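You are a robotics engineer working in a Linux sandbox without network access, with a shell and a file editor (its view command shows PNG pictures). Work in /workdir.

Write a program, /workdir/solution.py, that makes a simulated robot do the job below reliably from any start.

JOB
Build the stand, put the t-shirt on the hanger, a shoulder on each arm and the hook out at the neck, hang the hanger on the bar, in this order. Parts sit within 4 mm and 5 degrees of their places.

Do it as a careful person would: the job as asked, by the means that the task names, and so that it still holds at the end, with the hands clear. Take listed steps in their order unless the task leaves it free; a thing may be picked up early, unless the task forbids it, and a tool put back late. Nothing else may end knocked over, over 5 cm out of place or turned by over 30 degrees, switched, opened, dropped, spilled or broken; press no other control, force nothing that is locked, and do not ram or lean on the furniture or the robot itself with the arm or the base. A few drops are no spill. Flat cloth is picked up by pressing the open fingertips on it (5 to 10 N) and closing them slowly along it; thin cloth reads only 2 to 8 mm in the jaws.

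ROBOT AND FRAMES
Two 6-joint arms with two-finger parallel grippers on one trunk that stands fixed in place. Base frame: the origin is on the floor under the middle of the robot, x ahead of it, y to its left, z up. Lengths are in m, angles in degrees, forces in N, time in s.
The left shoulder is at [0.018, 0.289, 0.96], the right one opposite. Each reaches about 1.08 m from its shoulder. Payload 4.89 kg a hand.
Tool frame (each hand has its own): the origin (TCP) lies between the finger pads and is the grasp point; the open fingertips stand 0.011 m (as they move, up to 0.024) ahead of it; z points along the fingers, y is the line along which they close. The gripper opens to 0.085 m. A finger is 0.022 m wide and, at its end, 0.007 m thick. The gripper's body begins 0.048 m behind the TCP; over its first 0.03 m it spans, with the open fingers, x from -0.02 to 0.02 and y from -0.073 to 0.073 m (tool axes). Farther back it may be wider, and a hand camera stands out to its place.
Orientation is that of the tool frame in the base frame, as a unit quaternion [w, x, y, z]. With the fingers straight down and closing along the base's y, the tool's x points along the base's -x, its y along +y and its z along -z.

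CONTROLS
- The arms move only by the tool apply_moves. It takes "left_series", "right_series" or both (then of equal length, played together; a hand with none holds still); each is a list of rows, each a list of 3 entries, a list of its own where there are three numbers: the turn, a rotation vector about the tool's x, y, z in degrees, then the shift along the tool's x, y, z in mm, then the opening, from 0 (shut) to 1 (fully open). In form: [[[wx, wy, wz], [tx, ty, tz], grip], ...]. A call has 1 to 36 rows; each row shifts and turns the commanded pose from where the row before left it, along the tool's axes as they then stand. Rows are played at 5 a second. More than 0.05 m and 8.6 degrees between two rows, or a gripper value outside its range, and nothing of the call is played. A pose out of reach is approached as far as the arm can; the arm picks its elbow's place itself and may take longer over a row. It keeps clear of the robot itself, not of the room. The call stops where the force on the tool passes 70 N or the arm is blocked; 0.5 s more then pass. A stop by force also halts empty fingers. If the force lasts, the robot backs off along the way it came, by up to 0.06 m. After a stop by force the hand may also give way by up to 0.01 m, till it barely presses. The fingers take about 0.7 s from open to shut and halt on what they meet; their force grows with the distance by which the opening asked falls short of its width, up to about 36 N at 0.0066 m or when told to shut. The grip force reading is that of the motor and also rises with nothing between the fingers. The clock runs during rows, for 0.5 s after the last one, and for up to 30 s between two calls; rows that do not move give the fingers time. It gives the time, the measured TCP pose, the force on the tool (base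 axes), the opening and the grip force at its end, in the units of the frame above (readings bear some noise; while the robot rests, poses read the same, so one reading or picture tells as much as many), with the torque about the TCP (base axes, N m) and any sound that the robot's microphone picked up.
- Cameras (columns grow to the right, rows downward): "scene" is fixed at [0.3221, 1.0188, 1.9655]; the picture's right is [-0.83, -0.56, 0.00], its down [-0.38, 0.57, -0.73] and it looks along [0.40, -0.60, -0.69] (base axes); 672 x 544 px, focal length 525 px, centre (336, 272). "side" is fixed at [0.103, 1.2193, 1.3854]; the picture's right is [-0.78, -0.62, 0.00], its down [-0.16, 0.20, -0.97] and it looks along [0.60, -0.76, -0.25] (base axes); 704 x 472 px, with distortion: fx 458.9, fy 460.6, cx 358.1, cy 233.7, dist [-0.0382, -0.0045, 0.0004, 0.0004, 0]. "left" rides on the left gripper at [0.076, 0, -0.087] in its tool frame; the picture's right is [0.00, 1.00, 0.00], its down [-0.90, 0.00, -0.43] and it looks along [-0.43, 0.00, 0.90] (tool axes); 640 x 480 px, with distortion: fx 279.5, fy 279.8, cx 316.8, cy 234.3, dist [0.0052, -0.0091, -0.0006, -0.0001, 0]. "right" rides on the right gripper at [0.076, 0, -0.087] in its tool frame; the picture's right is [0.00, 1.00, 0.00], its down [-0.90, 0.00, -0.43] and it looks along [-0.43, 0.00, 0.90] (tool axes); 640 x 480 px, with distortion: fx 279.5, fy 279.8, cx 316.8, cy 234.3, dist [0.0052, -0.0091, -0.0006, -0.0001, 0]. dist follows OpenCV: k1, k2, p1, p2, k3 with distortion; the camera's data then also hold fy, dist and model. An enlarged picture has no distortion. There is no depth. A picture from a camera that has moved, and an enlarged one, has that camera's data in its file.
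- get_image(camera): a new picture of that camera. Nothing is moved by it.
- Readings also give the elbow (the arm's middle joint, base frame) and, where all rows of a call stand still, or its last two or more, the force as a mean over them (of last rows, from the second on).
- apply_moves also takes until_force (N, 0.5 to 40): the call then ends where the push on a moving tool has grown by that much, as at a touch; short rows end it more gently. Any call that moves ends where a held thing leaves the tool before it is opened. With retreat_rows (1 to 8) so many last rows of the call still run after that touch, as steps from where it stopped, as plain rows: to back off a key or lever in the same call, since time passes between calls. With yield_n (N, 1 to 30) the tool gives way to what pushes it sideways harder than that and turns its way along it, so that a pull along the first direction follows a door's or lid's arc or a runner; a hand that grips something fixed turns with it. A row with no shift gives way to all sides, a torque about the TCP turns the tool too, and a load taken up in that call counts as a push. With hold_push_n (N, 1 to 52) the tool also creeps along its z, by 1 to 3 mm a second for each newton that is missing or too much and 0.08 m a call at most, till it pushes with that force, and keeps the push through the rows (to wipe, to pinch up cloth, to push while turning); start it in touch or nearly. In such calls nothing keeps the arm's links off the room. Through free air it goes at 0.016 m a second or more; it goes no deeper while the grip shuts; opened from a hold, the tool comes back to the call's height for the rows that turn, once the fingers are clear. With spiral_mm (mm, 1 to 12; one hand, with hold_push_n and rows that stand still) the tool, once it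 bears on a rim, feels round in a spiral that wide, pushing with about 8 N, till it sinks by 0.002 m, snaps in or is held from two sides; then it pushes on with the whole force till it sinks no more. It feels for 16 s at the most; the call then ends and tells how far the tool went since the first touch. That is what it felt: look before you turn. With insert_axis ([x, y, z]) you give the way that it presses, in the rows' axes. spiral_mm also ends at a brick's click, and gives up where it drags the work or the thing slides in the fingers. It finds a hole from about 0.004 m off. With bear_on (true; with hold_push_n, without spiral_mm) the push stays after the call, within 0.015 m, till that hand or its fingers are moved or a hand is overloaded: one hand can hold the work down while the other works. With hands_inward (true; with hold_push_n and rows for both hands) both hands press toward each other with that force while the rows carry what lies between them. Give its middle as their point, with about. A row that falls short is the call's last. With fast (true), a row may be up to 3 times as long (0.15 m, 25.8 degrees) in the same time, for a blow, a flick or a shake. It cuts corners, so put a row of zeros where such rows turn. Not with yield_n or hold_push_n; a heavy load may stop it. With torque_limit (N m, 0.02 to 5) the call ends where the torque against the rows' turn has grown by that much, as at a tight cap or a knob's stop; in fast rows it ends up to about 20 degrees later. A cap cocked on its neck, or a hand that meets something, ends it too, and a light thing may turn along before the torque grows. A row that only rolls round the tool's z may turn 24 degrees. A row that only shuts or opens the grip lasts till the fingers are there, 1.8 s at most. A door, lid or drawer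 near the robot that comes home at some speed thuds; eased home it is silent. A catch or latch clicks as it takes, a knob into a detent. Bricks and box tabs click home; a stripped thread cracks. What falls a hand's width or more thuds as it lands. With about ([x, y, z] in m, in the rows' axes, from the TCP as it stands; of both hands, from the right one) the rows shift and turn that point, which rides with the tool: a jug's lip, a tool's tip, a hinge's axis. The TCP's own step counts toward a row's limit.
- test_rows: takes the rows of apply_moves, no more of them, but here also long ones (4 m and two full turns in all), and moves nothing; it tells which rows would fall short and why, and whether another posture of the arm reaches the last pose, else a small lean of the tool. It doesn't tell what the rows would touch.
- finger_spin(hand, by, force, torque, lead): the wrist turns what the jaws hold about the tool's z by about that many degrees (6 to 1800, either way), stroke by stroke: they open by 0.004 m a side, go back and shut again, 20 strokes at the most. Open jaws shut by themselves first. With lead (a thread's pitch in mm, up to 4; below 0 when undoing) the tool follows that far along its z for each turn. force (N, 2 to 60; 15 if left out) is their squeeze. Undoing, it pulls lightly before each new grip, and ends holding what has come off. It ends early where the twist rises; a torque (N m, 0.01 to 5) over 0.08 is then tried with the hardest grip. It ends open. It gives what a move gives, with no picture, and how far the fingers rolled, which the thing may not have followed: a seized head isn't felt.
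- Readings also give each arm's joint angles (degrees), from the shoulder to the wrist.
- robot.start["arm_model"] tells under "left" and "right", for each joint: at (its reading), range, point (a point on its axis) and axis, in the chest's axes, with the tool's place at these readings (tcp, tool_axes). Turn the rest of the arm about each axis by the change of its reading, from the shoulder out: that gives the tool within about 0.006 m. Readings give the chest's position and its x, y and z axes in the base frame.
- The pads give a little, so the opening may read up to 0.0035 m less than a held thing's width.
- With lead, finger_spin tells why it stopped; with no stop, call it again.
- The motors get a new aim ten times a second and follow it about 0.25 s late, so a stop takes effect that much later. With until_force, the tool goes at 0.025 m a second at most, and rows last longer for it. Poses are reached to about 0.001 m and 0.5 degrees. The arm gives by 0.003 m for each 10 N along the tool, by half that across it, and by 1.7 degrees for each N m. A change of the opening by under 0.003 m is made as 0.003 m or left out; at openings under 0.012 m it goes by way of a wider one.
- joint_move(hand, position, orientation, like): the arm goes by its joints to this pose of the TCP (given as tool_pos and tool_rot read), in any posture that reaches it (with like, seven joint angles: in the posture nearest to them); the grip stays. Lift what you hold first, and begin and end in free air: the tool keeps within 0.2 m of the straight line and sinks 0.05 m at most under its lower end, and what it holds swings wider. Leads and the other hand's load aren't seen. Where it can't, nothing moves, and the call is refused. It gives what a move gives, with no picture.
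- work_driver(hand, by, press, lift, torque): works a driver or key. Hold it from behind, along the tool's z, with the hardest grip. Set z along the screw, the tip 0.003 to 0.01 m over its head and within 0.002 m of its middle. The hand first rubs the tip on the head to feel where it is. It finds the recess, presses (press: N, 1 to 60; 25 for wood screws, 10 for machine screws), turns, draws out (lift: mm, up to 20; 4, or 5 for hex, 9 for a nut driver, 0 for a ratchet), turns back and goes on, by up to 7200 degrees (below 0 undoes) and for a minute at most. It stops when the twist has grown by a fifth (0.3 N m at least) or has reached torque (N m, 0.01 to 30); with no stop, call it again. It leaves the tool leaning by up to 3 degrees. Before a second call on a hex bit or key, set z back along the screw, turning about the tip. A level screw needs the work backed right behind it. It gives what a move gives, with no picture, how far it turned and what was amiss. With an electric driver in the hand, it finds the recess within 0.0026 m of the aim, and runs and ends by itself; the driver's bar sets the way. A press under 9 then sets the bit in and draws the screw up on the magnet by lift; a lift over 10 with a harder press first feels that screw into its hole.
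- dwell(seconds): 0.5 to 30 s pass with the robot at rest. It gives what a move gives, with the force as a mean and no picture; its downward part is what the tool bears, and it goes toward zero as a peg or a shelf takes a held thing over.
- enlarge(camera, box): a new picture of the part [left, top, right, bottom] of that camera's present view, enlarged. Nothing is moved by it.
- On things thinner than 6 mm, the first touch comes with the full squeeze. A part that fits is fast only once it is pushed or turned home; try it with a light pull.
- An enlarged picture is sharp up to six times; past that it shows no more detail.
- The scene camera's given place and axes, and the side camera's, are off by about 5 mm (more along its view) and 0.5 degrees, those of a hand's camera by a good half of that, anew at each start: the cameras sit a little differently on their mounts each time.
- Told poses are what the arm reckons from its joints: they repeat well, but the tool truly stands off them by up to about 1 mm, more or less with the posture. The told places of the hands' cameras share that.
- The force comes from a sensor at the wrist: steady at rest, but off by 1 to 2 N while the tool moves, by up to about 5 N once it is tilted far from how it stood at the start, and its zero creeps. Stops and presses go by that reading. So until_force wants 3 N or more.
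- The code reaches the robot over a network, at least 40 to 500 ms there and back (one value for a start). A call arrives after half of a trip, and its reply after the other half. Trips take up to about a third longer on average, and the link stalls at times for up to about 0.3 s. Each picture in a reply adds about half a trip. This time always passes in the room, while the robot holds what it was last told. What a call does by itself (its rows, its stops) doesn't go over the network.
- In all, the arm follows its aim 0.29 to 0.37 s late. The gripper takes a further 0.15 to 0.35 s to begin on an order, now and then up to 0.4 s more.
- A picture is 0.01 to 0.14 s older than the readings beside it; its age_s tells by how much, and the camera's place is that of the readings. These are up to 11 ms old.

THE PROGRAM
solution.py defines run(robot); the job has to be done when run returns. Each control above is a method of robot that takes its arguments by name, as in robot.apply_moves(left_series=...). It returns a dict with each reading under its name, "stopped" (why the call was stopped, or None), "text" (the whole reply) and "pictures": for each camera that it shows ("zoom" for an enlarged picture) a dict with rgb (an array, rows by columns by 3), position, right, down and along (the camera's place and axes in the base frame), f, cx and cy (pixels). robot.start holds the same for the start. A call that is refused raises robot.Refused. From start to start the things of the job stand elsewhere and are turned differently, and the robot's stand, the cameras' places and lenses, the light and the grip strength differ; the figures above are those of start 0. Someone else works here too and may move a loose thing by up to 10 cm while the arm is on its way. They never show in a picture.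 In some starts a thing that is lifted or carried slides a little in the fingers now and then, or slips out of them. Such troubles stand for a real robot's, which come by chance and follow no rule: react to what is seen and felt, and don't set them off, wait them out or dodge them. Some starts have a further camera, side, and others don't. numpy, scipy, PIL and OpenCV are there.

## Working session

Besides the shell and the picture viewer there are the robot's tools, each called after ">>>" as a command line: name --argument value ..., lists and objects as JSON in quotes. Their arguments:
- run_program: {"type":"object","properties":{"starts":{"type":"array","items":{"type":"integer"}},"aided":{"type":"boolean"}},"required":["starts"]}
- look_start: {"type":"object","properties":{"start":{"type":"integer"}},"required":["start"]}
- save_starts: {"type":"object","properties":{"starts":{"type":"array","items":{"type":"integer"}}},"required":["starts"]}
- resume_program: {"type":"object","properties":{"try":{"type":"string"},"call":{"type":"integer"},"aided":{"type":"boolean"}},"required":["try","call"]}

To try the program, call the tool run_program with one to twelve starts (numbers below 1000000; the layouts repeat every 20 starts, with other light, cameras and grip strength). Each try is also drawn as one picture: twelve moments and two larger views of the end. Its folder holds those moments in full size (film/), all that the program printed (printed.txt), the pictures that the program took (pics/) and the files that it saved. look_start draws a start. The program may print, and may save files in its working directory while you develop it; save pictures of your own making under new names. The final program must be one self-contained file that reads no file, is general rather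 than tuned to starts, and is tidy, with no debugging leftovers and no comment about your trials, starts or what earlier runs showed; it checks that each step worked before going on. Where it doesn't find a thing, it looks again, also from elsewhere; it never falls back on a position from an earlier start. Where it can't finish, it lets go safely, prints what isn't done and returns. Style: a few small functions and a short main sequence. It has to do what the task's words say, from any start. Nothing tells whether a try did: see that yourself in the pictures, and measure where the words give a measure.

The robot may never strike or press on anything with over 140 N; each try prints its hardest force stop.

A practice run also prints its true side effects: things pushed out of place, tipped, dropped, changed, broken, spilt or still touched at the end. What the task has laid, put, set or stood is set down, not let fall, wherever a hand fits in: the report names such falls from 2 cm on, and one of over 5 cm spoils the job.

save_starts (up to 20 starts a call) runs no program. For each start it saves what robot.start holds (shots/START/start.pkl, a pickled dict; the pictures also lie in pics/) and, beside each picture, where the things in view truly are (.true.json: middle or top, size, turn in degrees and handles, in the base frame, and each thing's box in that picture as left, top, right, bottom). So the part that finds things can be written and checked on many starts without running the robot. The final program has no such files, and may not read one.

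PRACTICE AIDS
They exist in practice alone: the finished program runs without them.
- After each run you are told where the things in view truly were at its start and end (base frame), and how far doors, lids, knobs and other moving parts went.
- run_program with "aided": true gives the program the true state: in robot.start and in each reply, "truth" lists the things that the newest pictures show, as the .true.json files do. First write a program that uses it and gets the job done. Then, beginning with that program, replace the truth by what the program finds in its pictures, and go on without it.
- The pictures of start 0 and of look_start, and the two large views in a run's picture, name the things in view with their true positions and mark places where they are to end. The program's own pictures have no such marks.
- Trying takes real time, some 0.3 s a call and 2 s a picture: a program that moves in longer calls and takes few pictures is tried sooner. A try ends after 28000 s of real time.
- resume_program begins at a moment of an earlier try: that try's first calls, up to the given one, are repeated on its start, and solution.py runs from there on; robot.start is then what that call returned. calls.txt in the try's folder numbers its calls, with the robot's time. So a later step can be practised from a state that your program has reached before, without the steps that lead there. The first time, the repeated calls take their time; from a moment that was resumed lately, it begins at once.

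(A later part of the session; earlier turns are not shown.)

>>> run_program --starts '[352,353,354,355,356,357,358,359,360,361,363,366]'

```text
start 352: the program ran to its end; ended at 1195 s after 511 calls; force stops 0; side effects: none; picture: runs/040_start352/film.png
truly, at the start (base frame, m): rail base middle [0.888, 0.003, 0.751], turned -86.0 degrees; steel tube middle [0.799, -0.341, 0.746], turned -98.0 degrees; steel tube middle [0.787, -0.424, 0.746], turned -98.0 degrees; tube joiner middle [0.667, -0.083, 0.758], turned 2.0 degrees; side hook middle [0.581, 0.193, 0.731], turned 139.0 degrees; post head middle [0.707, 0.103, 0.756], turned -75.0 degrees; steel tube middle [0.793, -0.382, 0.746], turned -98.0 degrees; steel tube middle [0.78, -0.465, 0.746], turned -98.0 degrees; tube joiner middle [0.575, -0.275, 0.758], turned 94.0 degrees; side hook middle [0.624, 0.071, 0.731], turned -159.0 degrees; post head middle [0.625, -0.149, 0.756], turned -9.0 degrees; top bar middle [0.774, -0.507, 0.746], turned -8.0 degrees; end knob middle [0.726, 0.284, 0.732], turned -157.0 degrees; end knob middle [0.705, 0.003, 0.732], turned -31.0 degrees; t-shirt middle [0.679, 0.44, 0.755], its own corners (two of the hem, then the upper outer ends) [[0.646, 0.423, 0.734], [0.612, 0.452, 0.721], [0.657, 0.395, 0.721], [0.592, 0.507, 0.721]], the middle of its top edge [0.721, 0.455, 0.722], 15% lying open; hanger middle [1.012, 0.449, 0.742], turned -88.0 degrees
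truly, at the end (base frame, m): rail base middle [0.888, 0.003, 0.751], turned -86.0 degrees; steel tube middle [0.875, 0.203, 0.899], turned -28.0 degrees; steel tube middle [0.877, 0.203, 1.24], turned -16.0 degrees; tube joiner middle [0.902, -0.196, 1.07], turned 64.0 degrees; side hook middle [0.903, -0.222, 1.117], turned -88.0 degrees; post head middle [0.905, -0.196, 1.409], turned -104.0 degrees; steel tube middle [0.901, -0.196, 0.899], turned -86.0 degrees; steel tube middle [0.903, -0.196, 1.24], turned -88.0 degrees; tube joiner middle [0.875, 0.203, 1.07], turned -37.0 degrees; side hook middle [0.875, 0.228, 1.118], turned 93.0 degrees; post head middle [0.878, 0.203, 1.409], turned 20.0 degrees; top bar middle [0.892, 0.003, 1.424], turned 94.0 degrees; end knob middle [0.878, 0.203, 1.448], turned 165.0 degrees; end knob middle [0.905, -0.196, 1.448], turned -167.0 degrees; t-shirt middle [0.891, 0.003, 1.067], its own corners (two of the hem, then the upper outer ends) [[0.735, -0.029, 0.782], [1.041, 0.042, 0.781], [1.113, 0.079, 1.148], [0.666, -0.011, 1.155]], the middle of its top edge [0.894, 0.01, 1.315], 11% lying open; hanger middle [0.89, 0.004, 1.339], turned -168.0 degrees

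start 353: the program ran to its end; ended at 1318 s after 472 calls; force stops 0; side effects: none; picture: runs/040_start353/film.png
truly, at the start (base frame, m): rail base middle [0.927, -0.067, 0.751], turned -91.0 degrees; steel tube middle [0.936, -0.385, 0.746], turned -106.0 degrees; steel tube middle [0.913, -0.466, 0.746], turned -106.0 degrees; tube joiner middle [0.685, -0.362, 0.758], turned -106.0 degrees; side hook middle [0.693, 0.154, 0.731], turned 17.0 degrees; post head middle [0.763, 0.026, 0.756], turned 8.0 degrees; steel tube middle [0.925, -0.425, 0.746], turned -106.0 degrees; steel tube middle [0.902, -0.506, 0.746], turned -106.0 degrees; tube joiner middle [0.672, -0.178, 0.758], turned -143.0 degrees; side hook middle [0.675, -0.056, 0.731], turned -11.0 degrees; post head middle [0.659, -0.288, 0.756], turned 102.0 degrees; top bar middle [0.89, -0.546, 0.746], turned -16.0 degrees; end knob middle [0.594, -0.068, 0.732], turned 83.0 degrees; end knob middle [0.696, -0.113, 0.732], turned 77.0 degrees; t-shirt middle [0.729, 0.39, 0.755], its own corners (two of the hem, then the upper outer ends) [[0.696, 0.373, 0.734], [0.662, 0.402, 0.721], [0.707, 0.345, 0.721], [0.642, 0.457, 0.721]], the middle of its top edge [0.771, 0.405, 0.722], 15% lying open; hanger middle [0.999, 0.378, 0.742], turned -78.0 degrees
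truly, at the end (base frame, m): rail base middle [0.927, -0.067, 0.751], turned -91.0 degrees; steel tube middle [0.929, 0.133, 0.899], turned -48.0 degrees; steel tube middle [0.93, 0.134, 1.24], turned -49.0 degrees; tube joiner middle [0.923, -0.267, 1.07], turned -102.0 degrees; side hook middle [0.924, -0.292, 1.117], turned -89.0 degrees; post head middle [0.922, -0.268, 1.409], turned -23.0 degrees; steel tube middle [0.923, -0.267, 0.899], turned -52.0 degrees; steel tube middle [0.923, -0.267, 1.24], turned -91.0 degrees; tube joiner middle [0.93, 0.134, 1.07], turned -117.0 degrees; side hook middle [0.931, 0.159, 1.117], turned 89.0 degrees; post head middle [0.93, 0.133, 1.409], turned 142.0 degrees; top bar middle [0.926, -0.067, 1.424], turned 89.0 degrees; end knob middle [0.93, 0.133, 1.448], turned -171.0 degrees; end knob middle [0.922, -0.268, 1.448], turned 34.0 degrees; t-shirt middle [0.925, -0.065, 1.067], its own corners (two of the hem, then the upper outer ends) [[0.767, -0.085, 0.779], [1.075, -0.048, 0.784], [1.16, -0.014, 1.154], [0.713, -0.064, 1.146]], the middle of its top edge [0.926, -0.059, 1.314], 11% lying open; hanger middle [0.925, -0.064, 1.339], turned -174.0 degrees

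start 354: the program ran to its end; ended at 494 s after 212 calls; force stops 0; side effects: none; picture: runs/040_start354/film.png
truly, at the start (base frame, m): rail base middle [0.897, 0.083, 0.751], turned -93.0 degrees; steel tube middle [0.862, -0.228, 0.746], turned -97.0 degrees; steel tube middle [0.852, -0.311, 0.746], turned -97.0 degrees; tube joiner middle [0.713, -0.129, 0.758], turned -115.0 degrees; side hook middle [0.645, 0.336, 0.731], turned 156.0 degrees; post head middle [0.65, -0.045, 0.756], turned 82.0 degrees; steel tube middle [0.857, -0.27, 0.746], turned -97.0 degrees; steel tube middle [0.847, -0.353, 0.746], turned -97.0 degrees; tube joiner middle [0.672, 0.272, 0.758], turned 73.0 degrees; side hook middle [0.648, 0.171, 0.731], turned -119.0 degrees; post head middle [0.631, 0.1, 0.756], turned -7.0 degrees; top bar middle [0.842, -0.395, 0.746], turned -7.0 degrees; end knob middle [0.673, 0.008, 0.732], turned 117.0 degrees; end knob middle [0.57, 0.166, 0.732], turned -84.0 degrees; t-shirt middle [0.679, 0.54, 0.755], its own corners (two of the hem, then the upper outer ends) [[0.646, 0.523, 0.734], [0.612, 0.552, 0.721], [0.657, 0.495, 0.721], [0.592, 0.607, 0.721]], the middle of its top edge [0.721, 0.555, 0.722], 15% lying open; hanger middle [0.969, 0.581, 0.742], turned -83.0 degrees
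truly, at the end (base frame, m): rail base middle [0.868, 0.044, 0.751], turned -100.0 degrees; steel tube middle [0.903, 0.24, 0.899], turned 69.0 degrees; steel tube middle [0.852, -0.311, 0.746], turned -97.0 degrees; tube joiner middle [0.613, -0.121, 0.732], turned -152.0 degrees; side hook middle [0.645, 0.336, 0.731], turned 156.0 degrees; post head middle [0.65, -0.045, 0.756], turned 82.0 degrees; steel tube middle [0.847, -0.186, 0.887], turned -82.0 degrees; steel tube middle [0.847, -0.352, 0.746], turned -97.0 degrees; tube joiner middle [0.903, 0.24, 1.07], turned 81.0 degrees; side hook middle [0.648, 0.171, 0.731], turned -119.0 degrees; post head middle [0.631, 0.1, 0.756], turned -7.0 degrees; top bar middle [0.842, -0.394, 0.746], turned -7.0 degrees; end knob middle [0.669, 0.007, 0.732], turned -173.0 degrees; end knob middle [0.57, 0.166, 0.732], turned -84.0 degrees; t-shirt middle [0.679, 0.54, 0.755], its own corners (two of the hem, then the upper outer ends) [[0.646, 0.523, 0.734], [0.612, 0.552, 0.721], [0.657, 0.495, 0.721], [0.592, 0.607, 0.721]], the middle of its top edge [0.721, 0.555, 0.722], 15% lying open; hanger middle [0.969, 0.581, 0.742], turned -83.0 degrees

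start 355: the program ran to its end; ended at 1292 s after 548 calls; force stops 0; side effects: none; picture: runs/040_start355/film.png
truly, at the start (base frame, m): rail base middle [0.926, -0.033, 0.751], turned -89.0 degrees; steel tube middle [0.833, -0.377, 0.746], turned -109.0 degrees; steel tube middle [0.806, -0.457, 0.746], turned -109.0 degrees; tube joiner middle [0.626, -0.34, 0.758], turned 73.0 degrees; side hook middle [0.746, 0.07, 0.731], turned 81.0 degrees; post head middle [0.623, -0.11, 0.756], turned -22.0 degrees; steel tube middle [0.819, -0.417, 0.746], turned -109.0 degrees; steel tube middle [0.792, -0.496, 0.746], turned -109.0 degrees; tube joiner middle [0.597, 0.053, 0.758], turned -141.0 degrees; side hook middle [0.656, -0.019, 0.731], turned 55.0 degrees; post head middle [0.644, 0.219, 0.756], turned 25.0 degrees; top bar middle [0.778, -0.536, 0.746], turned -19.0 degrees; end knob middle [0.734, -0.114, 0.732], turned -14.0 degrees; end knob middle [0.585, 0.153, 0.732], turned -40.0 degrees; t-shirt middle [0.679, 0.39, 0.755], its own corners (two of the hem, then the upper outer ends) [[0.646, 0.373, 0.734], [0.612, 0.402, 0.721], [0.657, 0.345, 0.721], [0.592, 0.457, 0.721]], the middle of its top edge [0.721, 0.405, 0.722], 15% lying open; hanger middle [0.936, 0.423, 0.742], turned -82.0 degrees
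truly, at the end (base frame, m): rail base middle [0.926, -0.033, 0.751], turned -89.0 degrees; steel tube middle [0.921, 0.167, 0.899], turned -17.0 degrees; steel tube middle [0.922, 0.167, 1.24], turned -16.0 degrees; tube joiner middle [0.932, -0.233, 1.07], turned 78.0 degrees; side hook middle [0.933, -0.259, 1.117], turned -90.0 degrees; post head middle [0.922, 0.167, 1.409], turned 5.0 degrees; steel tube middle [0.931, -0.233, 0.899], turned -89.0 degrees; steel tube middle [0.934, -0.234, 1.24], turned -91.0 degrees; tube joiner middle [0.921, 0.167, 1.07], turned -122.0 degrees; side hook middle [0.921, 0.192, 1.117], turned 91.0 degrees; post head middle [0.935, -0.234, 1.409], turned -13.0 degrees; top bar middle [0.928, -0.034, 1.424], turned 92.0 degrees; end knob middle [0.935, -0.234, 1.448], turned -169.0 degrees; end knob middle [0.922, 0.167, 1.448], turned 163.0 degrees; t-shirt middle [0.927, -0.035, 1.067], its own corners (two of the hem, then the upper outer ends) [[0.764, -0.064, 0.782], [1.076, -0.018, 0.781], [1.112, 0.052, 1.15], [0.702, -0.053, 1.155]], the middle of its top edge [0.931, -0.028, 1.314], 11% lying open; hanger middle [0.929, -0.034, 1.339], turned -171.0 degrees

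start 356: the program ran to its end; ended at 1147 s after 467 calls; force stops 0; side effects: none; picture: runs/040_start356/film.png
truly, at the start (base frame, m): rail base middle [0.915, 0.01, 0.751], turned -88.0 degrees; steel tube middle [0.781, -0.299, 0.746], turned -99.0 degrees; steel tube middle [0.768, -0.382, 0.746], turned -99.0 degrees; tube joiner middle [0.606, -0.146, 0.758], turned -57.0 degrees; side hook middle [0.582, 0.128, 0.731], turned -69.0 degrees; post head middle [0.633, 0.003, 0.756], turned -35.0 degrees; steel tube middle [0.774, -0.34, 0.746], turned -99.0 degrees; steel tube middle [0.761, -0.423, 0.746], turned -99.0 degrees; tube joiner middle [0.713, -0.148, 0.758], turned -42.0 degrees; side hook middle [0.704, 0.043, 0.731], turned 68.0 degrees; post head middle [0.673, -0.062, 0.756], turned -80.0 degrees; top bar middle [0.755, -0.465, 0.746], turned -9.0 degrees; end knob middle [0.742, 0.278, 0.732], turned 118.0 degrees; end knob middle [0.713, 0.193, 0.732], turned -64.0 degrees; t-shirt middle [0.679, 0.44, 0.755], its own corners (two of the hem, then the upper outer ends) [[0.646, 0.423, 0.734], [0.612, 0.452, 0.721], [0.657, 0.395, 0.721], [0.592, 0.507, 0.721]], the middle of its top edge [0.721, 0.455, 0.722], 15% lying open; hanger middle [0.967, 0.482, 0.742], turned -101.0 degrees
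truly, at the end (base frame, m): rail base middle [0.915, 0.01, 0.751], turned -88.0 degrees; steel tube middle [0.909, 0.21, 0.899], turned 84.0 degrees; steel tube middle [0.91, 0.21, 1.24], turned -15.0 degrees; tube joiner middle [0.909, 0.21, 1.07], turned -26.0 degrees; side hook middle [0.922, -0.216, 1.118], turned -89.0 degrees; post head middle [0.92, -0.19, 1.409], turned -55.0 degrees; steel tube middle [0.921, -0.19, 0.899], turned -86.0 degrees; steel tube middle [0.921, -0.19, 1.24], turned -86.0 degrees; tube joiner middle [0.921, -0.19, 1.07], turned -52.0 degrees; side hook middle [0.909, 0.235, 1.117], turned 91.0 degrees; post head middle [0.91, 0.21, 1.409], turned -53.0 degrees; top bar middle [0.915, 0.01, 1.424], turned 91.0 degrees; end knob middle [0.91, 0.21, 1.448], turned 175.0 degrees; end knob middle [0.92, -0.19, 1.448], turned -158.0 degrees; t-shirt middle [0.915, 0.008, 1.068], its own corners (two of the hem, then the upper outer ends) [[0.763, -0.052, 0.786], [1.062, 0.049, 0.779], [1.081, 0.117, 1.147], [0.682, -0.071, 1.166]], the middle of its top edge [0.92, 0.017, 1.315], 11% lying open; hanger middle [0.916, 0.011, 1.339], turned -162.0 degrees

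start 357: the program ran to its end; ended at 1174 s after 471 calls; force stops 0; side effects: none; picture: runs/040_start357/film.png
truly, at the start (base frame, m): rail base middle [0.91, -0.022, 0.751], turned -91.0 degrees; steel tube middle [0.869, -0.35, 0.746], turned -109.0 degrees; steel tube middle [0.842, -0.43, 0.746], turned -109.0 degrees; tube joiner middle [0.586, -0.051, 0.758], turned -75.0 degrees; side hook middle [0.616, 0.185, 0.731], turned 61.0 degrees; post head middle [0.68, -0.215, 0.756], turned -137.0 degrees; steel tube middle [0.856, -0.39, 0.746], turned -109.0 degrees; steel tube middle [0.828, -0.469, 0.746], turned -109.0 degrees; tube joiner middle [0.627, -0.282, 0.758], turned -169.0 degrees; side hook middle [0.641, 0.008, 0.731], turned -88.0 degrees; post head middle [0.593, 0.0, 0.756], turned 57.0 degrees; top bar middle [0.815, -0.509, 0.746], turned -19.0 degrees; end knob middle [0.696, 0.287, 0.732], turned -158.0 degrees; end knob middle [0.689, -0.068, 0.732], turned -129.0 degrees; t-shirt middle [0.679, 0.44, 0.755], its own corners (two of the hem, then the upper outer ends) [[0.646, 0.423, 0.734], [0.612, 0.452, 0.721], [0.657, 0.395, 0.721], [0.592, 0.507, 0.721]], the middle of its top edge [0.721, 0.455, 0.722], 15% lying open; hanger middle [0.956, 0.479, 0.742], turned -75.0 degrees
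truly, at the end (base frame, m): rail base middle [0.91, -0.022, 0.751], turned -91.0 degrees; steel tube middle [0.915, 0.178, 0.899], turned -31.0 degrees; steel tube middle [0.917, 0.178, 1.24], turned -16.0 degrees; tube joiner middle [0.915, 0.178, 1.07], turned -79.0 degrees; side hook middle [0.906, -0.247, 1.117], turned -92.0 degrees; post head middle [0.918, 0.178, 1.409], turned -96.0 degrees; steel tube middle [0.906, -0.222, 0.899], turned -87.0 degrees; steel tube middle [0.907, -0.222, 1.24], turned -86.0 degrees; tube joiner middle [0.906, -0.222, 1.07], turned -166.0 degrees; side hook middle [0.917, 0.203, 1.117], turned 87.0 degrees; post head middle [0.907, -0.222, 1.409], turned 38.0 degrees; top bar middle [0.913, -0.022, 1.424], turned 89.0 degrees; end knob middle [0.918, 0.178, 1.448], turned 165.0 degrees; end knob middle [0.908, -0.222, 1.448], turned -166.0 degrees; t-shirt middle [0.913, -0.022, 1.068], its own corners (two of the hem, then the upper outer ends) [[0.749, -0.047, 0.785], [1.066, 0.012, 0.785], [1.134, 0.039, 1.148], [0.683, -0.022, 1.16]], the middle of its top edge [0.919, -0.014, 1.316], 11% lying open; hanger middle [0.912, -0.02, 1.339], turned -176.0 degrees

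start 358: the program ran to its end; ended at 1159 s after 473 calls; force stops 0; side effects: none; picture: runs/040_start358/film.png
truly, at the start (base frame, m): rail base middle [0.916, -0.052, 0.751], turned -87.0 degrees; steel tube middle [0.789, -0.367, 0.746], turned -96.0 degrees; steel tube middle [0.78, -0.45, 0.746], turned -96.0 degrees; tube joiner middle [0.712, -0.055, 0.758], turned -129.0 degrees; side hook middle [0.759, 0.232, 0.731], turned 14.0 degrees; post head middle [0.613, 0.11, 0.756], turned -83.0 degrees; steel tube middle [0.785, -0.409, 0.746], turned -96.0 degrees; steel tube middle [0.776, -0.492, 0.746], turned -96.0 degrees; tube joiner middle [0.631, -0.099, 0.758], turned 137.0 degrees; side hook middle [0.673, 0.032, 0.731], turned 139.0 degrees; post head middle [0.584, 0.174, 0.756], turned -172.0 degrees; top bar middle [0.771, -0.534, 0.746], turned -6.0 degrees; end knob middle [0.577, 0.289, 0.732], turned -178.0 degrees; end knob middle [0.637, -0.158, 0.732], turned -29.0 degrees; t-shirt middle [0.679, 0.39, 0.755], its own corners (two of the hem, then the upper outer ends) [[0.646, 0.373, 0.734], [0.612, 0.402, 0.721], [0.657, 0.345, 0.721], [0.592, 0.457, 0.721]], the middle of its top edge [0.721, 0.405, 0.722], 15% lying open; hanger middle [0.956, 0.388, 0.742], turned -81.0 degrees
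truly, at the end (base frame, m): rail base middle [0.916, -0.052, 0.751], turned -87.0 degrees; steel tube middle [0.906, 0.147, 0.899], turned -31.0 degrees; steel tube middle [0.906, 0.148, 1.24], turned -19.0 degrees; tube joiner middle [0.906, 0.147, 1.07], turned -110.0 degrees; side hook middle [0.928, -0.277, 1.118], turned -89.0 degrees; post head middle [0.906, 0.148, 1.409], turned -75.0 degrees; steel tube middle [0.926, -0.252, 0.899], turned -91.0 degrees; steel tube middle [0.928, -0.251, 1.24], turned -89.0 degrees; tube joiner middle [0.927, -0.252, 1.07], turned 120.0 degrees; side hook middle [0.905, 0.173, 1.117], turned 93.0 degrees; post head middle [0.929, -0.251, 1.409], turned 146.0 degrees; top bar middle [0.917, -0.052, 1.424], turned 93.0 degrees; end knob middle [0.906, 0.148, 1.448], turned 164.0 degrees; end knob middle [0.929, -0.251, 1.448], turned 163.0 degrees; t-shirt middle [0.917, -0.051, 1.068], its own corners (two of the hem, then the upper outer ends) [[0.755, -0.078, 0.781], [1.066, -0.037, 0.782], [1.127, 0.034, 1.157], [0.691, -0.071, 1.152]], the middle of its top edge [0.918, -0.044, 1.315], 11% lying open; hanger middle [0.919, -0.049, 1.339], turned -172.0 degrees

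start 359: the program ran to its end; ended at 1368 s after 549 calls; force stops 0; side effects: none; picture: runs/040_start359/film.png
truly, at the start (base frame, m): rail base middle [0.939, -0.061, 0.751], turned -91.0 degrees; steel tube middle [0.951, -0.386, 0.746], turned -107.0 degrees; steel tube middle [0.926, -0.466, 0.746], turned -107.0 degrees; tube joiner middle [0.661, -0.293, 0.758], turned -12.0 degrees; side hook middle [0.733, 0.158, 0.731], turned -161.0 degrees; post head middle [0.722, -0.18, 0.756], turned -165.0 degrees; steel tube middle [0.939, -0.426, 0.746], turned -107.0 degrees; steel tube middle [0.914, -0.506, 0.746], turned -107.0 degrees; tube joiner middle [0.736, -0.322, 0.758], turned -112.0 degrees; side hook middle [0.725, 0.093, 0.731], turned -163.0 degrees; post head middle [0.744, -0.087, 0.756], turned -109.0 degrees; top bar middle [0.901, -0.546, 0.746], turned -17.0 degrees; end knob middle [0.614, 0.078, 0.732], turned 86.0 degrees; end knob middle [0.741, -0.034, 0.732], turned 30.0 degrees; t-shirt middle [0.729, 0.39, 0.755], its own corners (two of the hem, then the upper outer ends) [[0.696, 0.373, 0.734], [0.662, 0.402, 0.721], [0.707, 0.345, 0.721], [0.642, 0.457, 0.721]], the middle of its top edge [0.771, 0.405, 0.722], 15% lying open; hanger middle [0.985, 0.389, 0.742], turned -86.0 degrees
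truly, at the end (base frame, m): rail base middle [0.939, -0.061, 0.751], turned -91.0 degrees; steel tube middle [0.943, 0.139, 0.899], turned -48.0 degrees; steel tube middle [0.941, 0.139, 1.24], turned -50.0 degrees; tube joiner middle [0.942, 0.139, 1.07], turned 20.0 degrees; side hook middle [0.943, 0.165, 1.117], turned 88.0 degrees; post head middle [0.94, 0.139, 1.409], turned -130.0 degrees; steel tube middle [0.934, -0.26, 0.899], turned 151.0 degrees; steel tube middle [0.931, -0.261, 1.24], turned -90.0 degrees; tube joiner middle [0.933, -0.261, 1.07], turned -106.0 degrees; side hook middle [0.931, -0.286, 1.117], turned -94.0 degrees; post head middle [0.93, -0.261, 1.409], turned -130.0 degrees; top bar middle [0.934, -0.061, 1.424], turned 89.0 degrees; end knob middle [0.939, 0.139, 1.448], turned 157.0 degrees; end knob middle [0.929, -0.261, 1.448], turned -146.0 degrees; t-shirt middle [0.936, -0.06, 1.07], its own corners (two of the hem, then the upper outer ends) [[0.807, -0.117, 0.793], [1.07, -0.051, 0.779], [1.154, -0.017, 1.136], [0.703, -0.108, 1.171]], the middle of its top edge [0.948, -0.049, 1.309], 12% lying open; hanger middle [0.935, -0.06, 1.339], turned -175.0 degrees

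start 360: the program ran to its end; ended at 1504 s after 720 calls; force stops 0; side effects: cr top is still touched; picture: runs/040_start360/film.png
truly, at the start (base frame, m): rail base middle [0.857, 0.092, 0.751], turned -95.0 degrees; steel tube middle [0.738, -0.258, 0.746], turned -75.0 degrees; steel tube middle [0.761, -0.339, 0.746], turned -75.0 degrees; tube joiner middle [0.641, -0.144, 0.758], turned 121.0 degrees; side hook middle [0.751, 0.409, 0.731], turned 107.0 degrees; post head middle [0.58, 0.334, 0.756], turned -23.0 degrees; steel tube middle [0.75, -0.299, 0.746], turned -75.0 degrees; steel tube middle [0.772, -0.38, 0.746], turned -75.0 degrees; tube joiner middle [0.595, -0.09, 0.758], turned 6.0 degrees; side hook middle [0.598, 0.137, 0.731], turned -121.0 degrees; post head middle [0.575, 0.261, 0.756], turned 61.0 degrees; top bar middle [0.783, -0.42, 0.746], turned 15.0 degrees; end knob middle [0.626, 0.056, 0.732], turned 62.0 degrees; end knob middle [0.639, 0.269, 0.732], turned 76.0 degrees; t-shirt middle [0.629, 0.54, 0.755], its own corners (two of the hem, then the upper outer ends) [[0.596, 0.523, 0.734], [0.562, 0.552, 0.721], [0.607, 0.495, 0.721], [0.542, 0.607, 0.721]], the middle of its top edge [0.671, 0.555, 0.722], 15% lying open; hanger middle [0.955, 0.56, 0.742], turned -83.0 degrees
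truly, at the end (base frame, m): rail base middle [0.857, 0.092, 0.751], turned -96.0 degrees; steel tube middle [0.876, 0.291, 0.899], turned 90.0 degrees; steel tube middle [0.875, 0.291, 1.24], turned -11.0 degrees; tube joiner middle [0.837, -0.107, 1.07], turned 117.0 degrees; side hook middle [0.835, -0.132, 1.117], turned -95.0 degrees; post head middle [0.836, -0.108, 1.409], turned -63.0 degrees; steel tube middle [0.837, -0.107, 0.899], turned -80.0 degrees; steel tube middle [0.837, -0.107, 1.24], turned -79.0 degrees; tube joiner middle [0.876, 0.291, 1.07], turned 39.0 degrees; side hook middle [0.878, 0.316, 1.118], turned 84.0 degrees; post head middle [0.875, 0.291, 1.409], turned 69.0 degrees; top bar middle [0.855, 0.091, 1.424], turned 85.0 degrees; end knob middle [0.836, -0.108, 1.448], turned -158.0 degrees; end knob middle [0.874, 0.291, 1.448], turned 171.0 degrees; t-shirt middle [0.584, 0.244, 1.051], its own corners (two of the hem, then the upper outer ends) [[0.602, 0.26, 0.952], [0.621, 0.19, 0.774], [0.524, 0.306, 0.825], [0.591, 0.239, 1.388]], the middle of its top edge [0.568, 0.214, 1.084], 11% lying open; hanger middle [0.955, 0.56, 0.742], turned -83.0 degrees

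start 361: the program ran to its end; ended at 1154 s after 501 calls; force stops 0; side effects: none; picture: runs/040_start361/film.png
truly, at the start (base frame, m): rail base middle [0.846, -0.191, 0.751], turned -90.0 degrees; steel tube middle [0.82, -0.505, 0.746], turned -100.0 degrees; steel tube middle [0.805, -0.588, 0.746], turned -100.0 degrees; tube joiner middle [0.551, -0.188, 0.758], turned -159.0 degrees; side hook middle [0.736, 0.078, 0.731], turned 166.0 degrees; post head middle [0.603, -0.012, 0.756], turned -25.0 degrees; steel tube middle [0.812, -0.547, 0.746], turned -100.0 degrees; steel tube middle [0.797, -0.629, 0.746], turned -100.0 degrees; tube joiner middle [0.631, -0.283, 0.758], turned 46.0 degrees; side hook middle [0.606, -0.069, 0.731], turned -164.0 degrees; post head middle [0.571, -0.258, 0.756], turned 177.0 degrees; top bar middle [0.79, -0.671, 0.746], turned -10.0 degrees; end knob middle [0.754, 0.193, 0.732], turned -142.0 degrees; end knob middle [0.625, -0.143, 0.732], turned 176.0 degrees; t-shirt middle [0.629, 0.29, 0.755], its own corners (two of the hem, then the upper outer ends) [[0.596, 0.273, 0.734], [0.562, 0.302, 0.721], [0.607, 0.245, 0.721], [0.542, 0.357, 0.721]], the middle of its top edge [0.671, 0.305, 0.722], 15% lying open; hanger middle [0.984, 0.307, 0.742], turned -97.0 degrees
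truly, at the end (base frame, m): rail base middle [0.846, -0.191, 0.751], turned -90.0 degrees; steel tube middle [0.847, 0.009, 0.899], turned -43.0 degrees; steel tube middle [0.845, 0.009, 1.24], turned -33.0 degrees; tube joiner middle [0.847, 0.009, 1.07], turned -139.0 degrees; side hook middle [0.846, -0.416, 1.117], turned -89.0 degrees; post head middle [0.845, -0.391, 1.409], turned -57.0 degrees; steel tube middle [0.845, -0.391, 0.899], turned -100.0 degrees; steel tube middle [0.845, -0.391, 1.24], turned -100.0 degrees; tube joiner middle [0.845, -0.391, 1.07], turned 33.0 degrees; side hook middle [0.847, 0.035, 1.117], turned 89.0 degrees; post head middle [0.845, 0.009, 1.409], turned -157.0 degrees; top bar middle [0.845, -0.191, 1.424], turned 90.0 degrees; end knob middle [0.845, 0.009, 1.448], turned 154.0 degrees; end knob middle [0.845, -0.391, 1.448], turned -179.0 degrees; t-shirt middle [0.845, -0.192, 1.067], its own corners (two of the hem, then the upper outer ends) [[0.684, -0.207, 0.779], [0.993, -0.172, 0.786], [1.07, -0.144, 1.156], [0.62, -0.194, 1.143]], the middle of its top edge [0.843, -0.186, 1.315], 10% lying open; hanger middle [0.848, -0.191, 1.339], turned -175.0 degrees

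start 363: the program ran to its end; ended at 1198 s after 492 calls; force stops 0; side effects: none; picture: runs/040_start363/film.png
truly, at the start (base frame, m): rail base middle [0.856, 0.036, 0.751], turned -79.0 degrees; steel tube middle [0.825, -0.268, 0.746], turned -99.0 degrees; steel tube middle [0.812, -0.351, 0.746], turned -99.0 degrees; tube joiner middle [0.606, -0.311, 0.758], turned 42.0 degrees; side hook middle [0.599, 0.352, 0.731], turned 38.0 degrees; post head middle [0.652, -0.025, 0.756], turned 159.0 degrees; steel tube middle [0.819, -0.31, 0.746], turned -99.0 degrees; steel tube middle [0.806, -0.393, 0.746], turned -99.0 degrees; tube joiner middle [0.615, -0.198, 0.758], turned 77.0 degrees; side hook middle [0.618, 0.165, 0.731], turned -11.0 degrees; post head middle [0.595, 0.042, 0.756], turned -31.0 degrees; top bar middle [0.8, -0.434, 0.746], turned -9.0 degrees; end knob middle [0.589, -0.108, 0.732], turned -118.0 degrees; end knob middle [0.762, 0.325, 0.732], turned -164.0 degrees; t-shirt middle [0.679, 0.49, 0.755], its own corners (two of the hem, then the upper outer ends) [[0.646, 0.473, 0.734], [0.612, 0.502, 0.721], [0.657, 0.445, 0.721], [0.592, 0.557, 0.721]], the middle of its top edge [0.721, 0.505, 0.722], 15% lying open; hanger middle [0.987, 0.521, 0.742], turned -107.0 degrees
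truly, at the end (base frame, m): rail base middle [0.856, 0.036, 0.751], turned -79.0 degrees; steel tube middle [0.819, 0.232, 0.899], turned 89.0 degrees; steel tube middle [0.818, 0.233, 1.24], turned -29.0 degrees; tube joiner middle [0.892, -0.161, 1.07], turned 43.0 degrees; side hook middle [0.895, -0.186, 1.117], turned -81.0 degrees; post head middle [0.817, 0.232, 1.409], turned -176.0 degrees; steel tube middle [0.892, -0.161, 0.899], turned -84.0 degrees; steel tube middle [0.89, -0.162, 1.24], turned -84.0 degrees; tube joiner middle [0.819, 0.232, 1.07], turned 112.0 degrees; side hook middle [0.814, 0.257, 1.117], turned 100.0 degrees; post head middle [0.888, -0.162, 1.409], turned -49.0 degrees; top bar middle [0.852, 0.035, 1.424], turned 100.0 degrees; end knob middle [0.888, -0.162, 1.448], turned -160.0 degrees; end knob middle [0.816, 0.232, 1.448], turned 168.0 degrees; t-shirt middle [0.853, 0.036, 1.067], its own corners (two of the hem, then the upper outer ends) [[0.698, -0.013, 0.778], [1.004, 0.078, 0.783], [1.025, 0.142, 1.153], [0.632, -0.02, 1.148]], the middle of its top edge [0.852, 0.042, 1.315], 10% lying open; hanger middle [0.851, 0.036, 1.339], turned -162.0 degrees

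start 366: the program ran to its end; ended at 1175 s after 466 calls; force stops 0; side effects: none; picture: runs/040_start366/film.png
truly, at the start (base frame, m): rail base middle [0.947, -0.068, 0.751], turned -85.0 degrees; steel tube middle [0.824, -0.35, 0.746], turned -92.0 degrees; steel tube middle [0.82, -0.433, 0.746], turned -92.0 degrees; tube joiner middle [0.763, -0.196, 0.758], turned 134.0 degrees; side hook middle [0.676, 0.257, 0.731], turned -161.0 degrees; post head middle [0.666, -0.204, 0.756], turned 33.0 degrees; steel tube middle [0.822, -0.391, 0.746], turned -92.0 degrees; steel tube middle [0.819, -0.475, 0.746], turned -92.0 degrees; tube joiner middle [0.695, -0.109, 0.758], turned 95.0 degrees; side hook middle [0.73, 0.014, 0.731], turned -164.0 degrees; post head middle [0.61, 0.024, 0.756], turned 55.0 degrees; top bar middle [0.817, -0.517, 0.746], turned -2.0 degrees; end knob middle [0.83, 0.294, 0.732], turned 112.0 degrees; end knob middle [0.679, 0.164, 0.732], turned -95.0 degrees; t-shirt middle [0.729, 0.39, 0.755], its own corners (two of the hem, then the upper outer ends) [[0.696, 0.373, 0.734], [0.662, 0.402, 0.721], [0.707, 0.345, 0.721], [0.642, 0.457, 0.721]], the middle of its top edge [0.771, 0.405, 0.722], 15% lying open; hanger middle [1.007, 0.406, 0.742], turned -90.0 degrees
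truly, at the end (base frame, m): rail base middle [0.947, -0.068, 0.751], turned -85.0 degrees; steel tube middle [0.929, 0.131, 0.899], turned -33.0 degrees; steel tube middle [0.929, 0.131, 1.24], turned -19.0 degrees; tube joiner middle [0.965, -0.268, 1.07], turned 124.0 degrees; side hook middle [0.968, -0.293, 1.117], turned -83.0 degrees; post head middle [0.929, 0.131, 1.409], turned 65.0 degrees; steel tube middle [0.965, -0.267, 0.899], turned -93.0 degrees; steel tube middle [0.964, -0.268, 1.24], turned -93.0 degrees; tube joiner middle [0.929, 0.131, 1.07], turned 117.0 degrees; side hook middle [0.927, 0.156, 1.117], turned 96.0 degrees; post head middle [0.962, -0.268, 1.409], turned 30.0 degrees; top bar middle [0.945, -0.069, 1.424], turned 95.0 degrees; end knob middle [0.929, 0.131, 1.448], turned 161.0 degrees; end knob middle [0.962, -0.268, 1.448], turned -170.0 degrees; t-shirt middle [0.945, -0.07, 1.067], its own corners (two of the hem, then the upper outer ends) [[0.784, -0.105, 0.782], [1.095, -0.049, 0.783], [1.183, -0.053, 1.155], [0.724, -0.079, 1.149]], the middle of its top edge [0.945, -0.064, 1.315], 11% lying open; hanger middle [0.947, -0.069, 1.339], turned -170.0 degrees
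```

```bash
cd /workdir; cat > dev/brief.sh <<'E'
for r in runs/$1_start*; do echo "== $r"; grep -E '!!|stop|stretch|free_tip|not at' $r/log.txt | grep -v "heard: snap" | cut -c11-170 | sed 's/neckR .None. //'; done
E
sh dev/brief.sh 040
```

```text
== runs/040_start352
t=162.2]    stop stopped in row 13 (left hand): the held thing left the tool; the commanded pose is now the measured one ['heard: thud'] 
t=162.2] !! the left hand did not get there: stopped in row 13 (left hand): the held thing left the tool; the commanded pose is now the measured one; trying aga
t=182.1]   not at its place: joiner unseen found 0 
t=201.1]    stop stopped in row 16 (left hand): the held thing left the tool; the commanded pose is now the measured one ['heard: thud'] 
t=201.1] !! the left hand did not get there: stopped in row 16 (left hand): the held thing left the tool; the commanded pose is now the measured one; trying aga
t=272.7]   not at its place: joiner unseen found 1 #29:91
t=1062.4] stretch gaps 0.008 0.002 tcp [213,16,-49] FL [23.26  0.52 -5.8 ] -> True
t=1071.5] free_tip gaps 0.008 0.002 tcp [213,14,-49] FL [23.95  0.8  -6.24] 
t=1194.9] !! the job is done 
== runs/040_start353
t=916.7] !! the right hand missed the knob; trying again 
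t=1175.7] stretch gaps 0.0076 0.0016 tcp [213,18,-48] FL [23.09  0.65 -5.22] -> True
t=1175.7] free_tip gaps 0.0076 0.0016 tcp [213,18,-48] FL [23.09  0.65 -5.22] 
t=1317.1] !! the job is done 
== runs/040_start354
t=146.0] !! the tube finds no seat; trying again 
t=158.1] !! the top of the right post is not seen where it should be; trying again #19:20 42 24 49
t=337.2] !! the top of the right post is not seen where it should be; trying again #64:58 22 64 28
t=353.5] !! the top of the right post is not seen where it should be; trying again #68:58 22 63 28
t=384.8] !! the top of the right post is not seen where it should be; trying again #72:60 22 67 27
t=433.2] !! the top of the right post is not seen where it should be; trying again #76:63 24 66 27
t=449.6] !! the top of the right post is not seen where it should be; trying again #80:58 22 66 27
t=466.6] !! the top of the right post is not seen where it should be; not done: build the stand, put the shirt on the hanger, hang the hanger on the bar, set th
== runs/040_start355
t=198.3]   not at its place: joiner unseen found 1 #28:48 92 63
t=200.3]   not at its place: joiner unseen found 1 #31:93 45
t=469.6]    stop stopped in row 5 (left hand): the held thing left the tool; the commanded pose is now the measured one [] 
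t=469.6] !! the hook slipped; trying again 
t=505.7] !! the left hand missed the hook; trying again 
t=545.8]    stop stopped in row 4 (left hand): the held thing left the tool; the commanded pose is now the measured one [] 
t=545.8] !! the left hand did not get there: stopped in row 4 (left hand): the held thing left the tool; the commanded pose is now the measured one; trying agai
t=1103.9] stretch gaps 0.0076 0.0016 tcp [211,17,-48] FL [25.52  0.4  -7.69] -> True
t=1103.9] free_tip gaps 0.0076 0.0016 tcp [211,17,-48] FL [25.52  0.4  -7.69] 
t=1291.6] !! the job is done 
== runs/040_start356
t=1050.0] stretch gaps 0.0069 0.0017 tcp [212,15,-48] FL [25.39  0.5  -6.31] -> True
t=1050.0] free_tip gaps 0.0069 0.0017 tcp [212,15,-48] FL [25.39  0.5  -6.31] 
t=1135.0] !! the shirt is not seen under the bar; not done: hang the hanger on the bar, set the loaded stand true 
== runs/040_start357
t=1051.1] stretch gaps 0.0077 0.0016 tcp [212,17,-49] FL [22.82  1.28 -6.96] -> True
t=1060.7] free_tip gaps 0.0077 0.0016 tcp [212,16,-49] FL [22.18  1.32 -6.69] 
t=1173.5] !! the job is done 
== runs/040_start358
t=214.6]   not at its place: joiner unseen found 1 #36:93
t=805.4]    stop stopped in row 5 (right hand): the held thing left the tool; the commanded pose is now the measured one [] home z 1.4316 F [-2.5 -1.3  2. ]
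t=805.4] !! the knob slipped; trying again 
t=1051.0] stretch gaps 0.0104 0.0022 tcp [214,18,-58] FL [18.96  1.71 -1.62] -> True
t=1060.7] free_tip gaps 0.0076 0.0022 tcp [212,18,-48] FL [25.43  0.36 -6.66] 
t=1146.8] !! the shirt is not seen under the bar; not done: hang the hanger on the bar, set the loaded stand true 
== runs/040_start359
t=390.5] !! the right hand missed the hook; trying again 
t=434.8]    stop stopped in row 7 (right hand): the held thing left the tool; the commanded pose is now the measured one [] 
t=434.8] !! the right hand did not get there: stopped in row 7 (right hand): the held thing left the tool; the commanded pose is now the measured one; trying ag
t=907.4] !! the bar is rolled too far in the hand; trying again #86:82 79
t=1269.0] stretch gaps 0.0067 0.0021 tcp [213,16,-48] FL [22.    0.81 -6.14] -> True
t=1269.0] free_tip gaps 0.0067 0.0021 tcp [213,16,-48] FL [22.    0.81 -6.14] 
t=1367.4] !! the job is done 
== runs/040_start360
t=573.9]   not at its place: head unseen found 0 #77:66
t=934.7] !! the neck is not in sight; trying again 
t=1005.3] !! the neck is not in sight; trying again 
t=1068.9] !! the neck is not in sight; trying again 
t=1134.2] !! the neck is not in sight; trying again 
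t=1197.7] !! the neck is not in sight; trying again 
t=1262.7] !! the neck is not in sight; trying again 
t=1327.3] !! the neck is not in sight; trying again 
t=1416.4] !! the neck is not in sight; trying again 
t=1503.7] !! LATE 
== runs/040_start361
t=194.8]   not at its place: joiner unseen found 0 #28:44 62
t=520.6]   not at its place: head unseen found 1 
t=527.4]   not at its place: head unseen found 0 
t=991.0] stretch gaps 0.0067 0.0017 tcp [211,16,-48] FL [24.23  0.63 -7.11] -> True
t=991.0] free_tip gaps 0.0067 0.0017 tcp [211,16,-48] FL [24.23  0.63 -7.11] 
t=1154.3] !! the job is done 
== runs/040_start363
t=1074.2] stretch gaps 0.0072 0.0015 tcp [211,17,-47] FL [24.9   2.42 -7.59] -> True
t=1074.2] free_tip gaps 0.0072 0.0015 tcp [211,17,-47] FL [24.9   2.42 -7.59] 
t=1197.2] !! the job is done 
== runs/040_start366
t=208.5]   not at its place: joiner unseen found 1 #28:93
t=1056.3] stretch gaps 0.0084 0.0036 tcp [213,17,-48] FL [23.5  -0.34 -5.55] -> True
t=1066.2] free_tip gaps 0.0079 0.0036 tcp [212,16,-48] FL [22.15 -0.28 -5.51] 
t=1174.5] !! the job is done 
```

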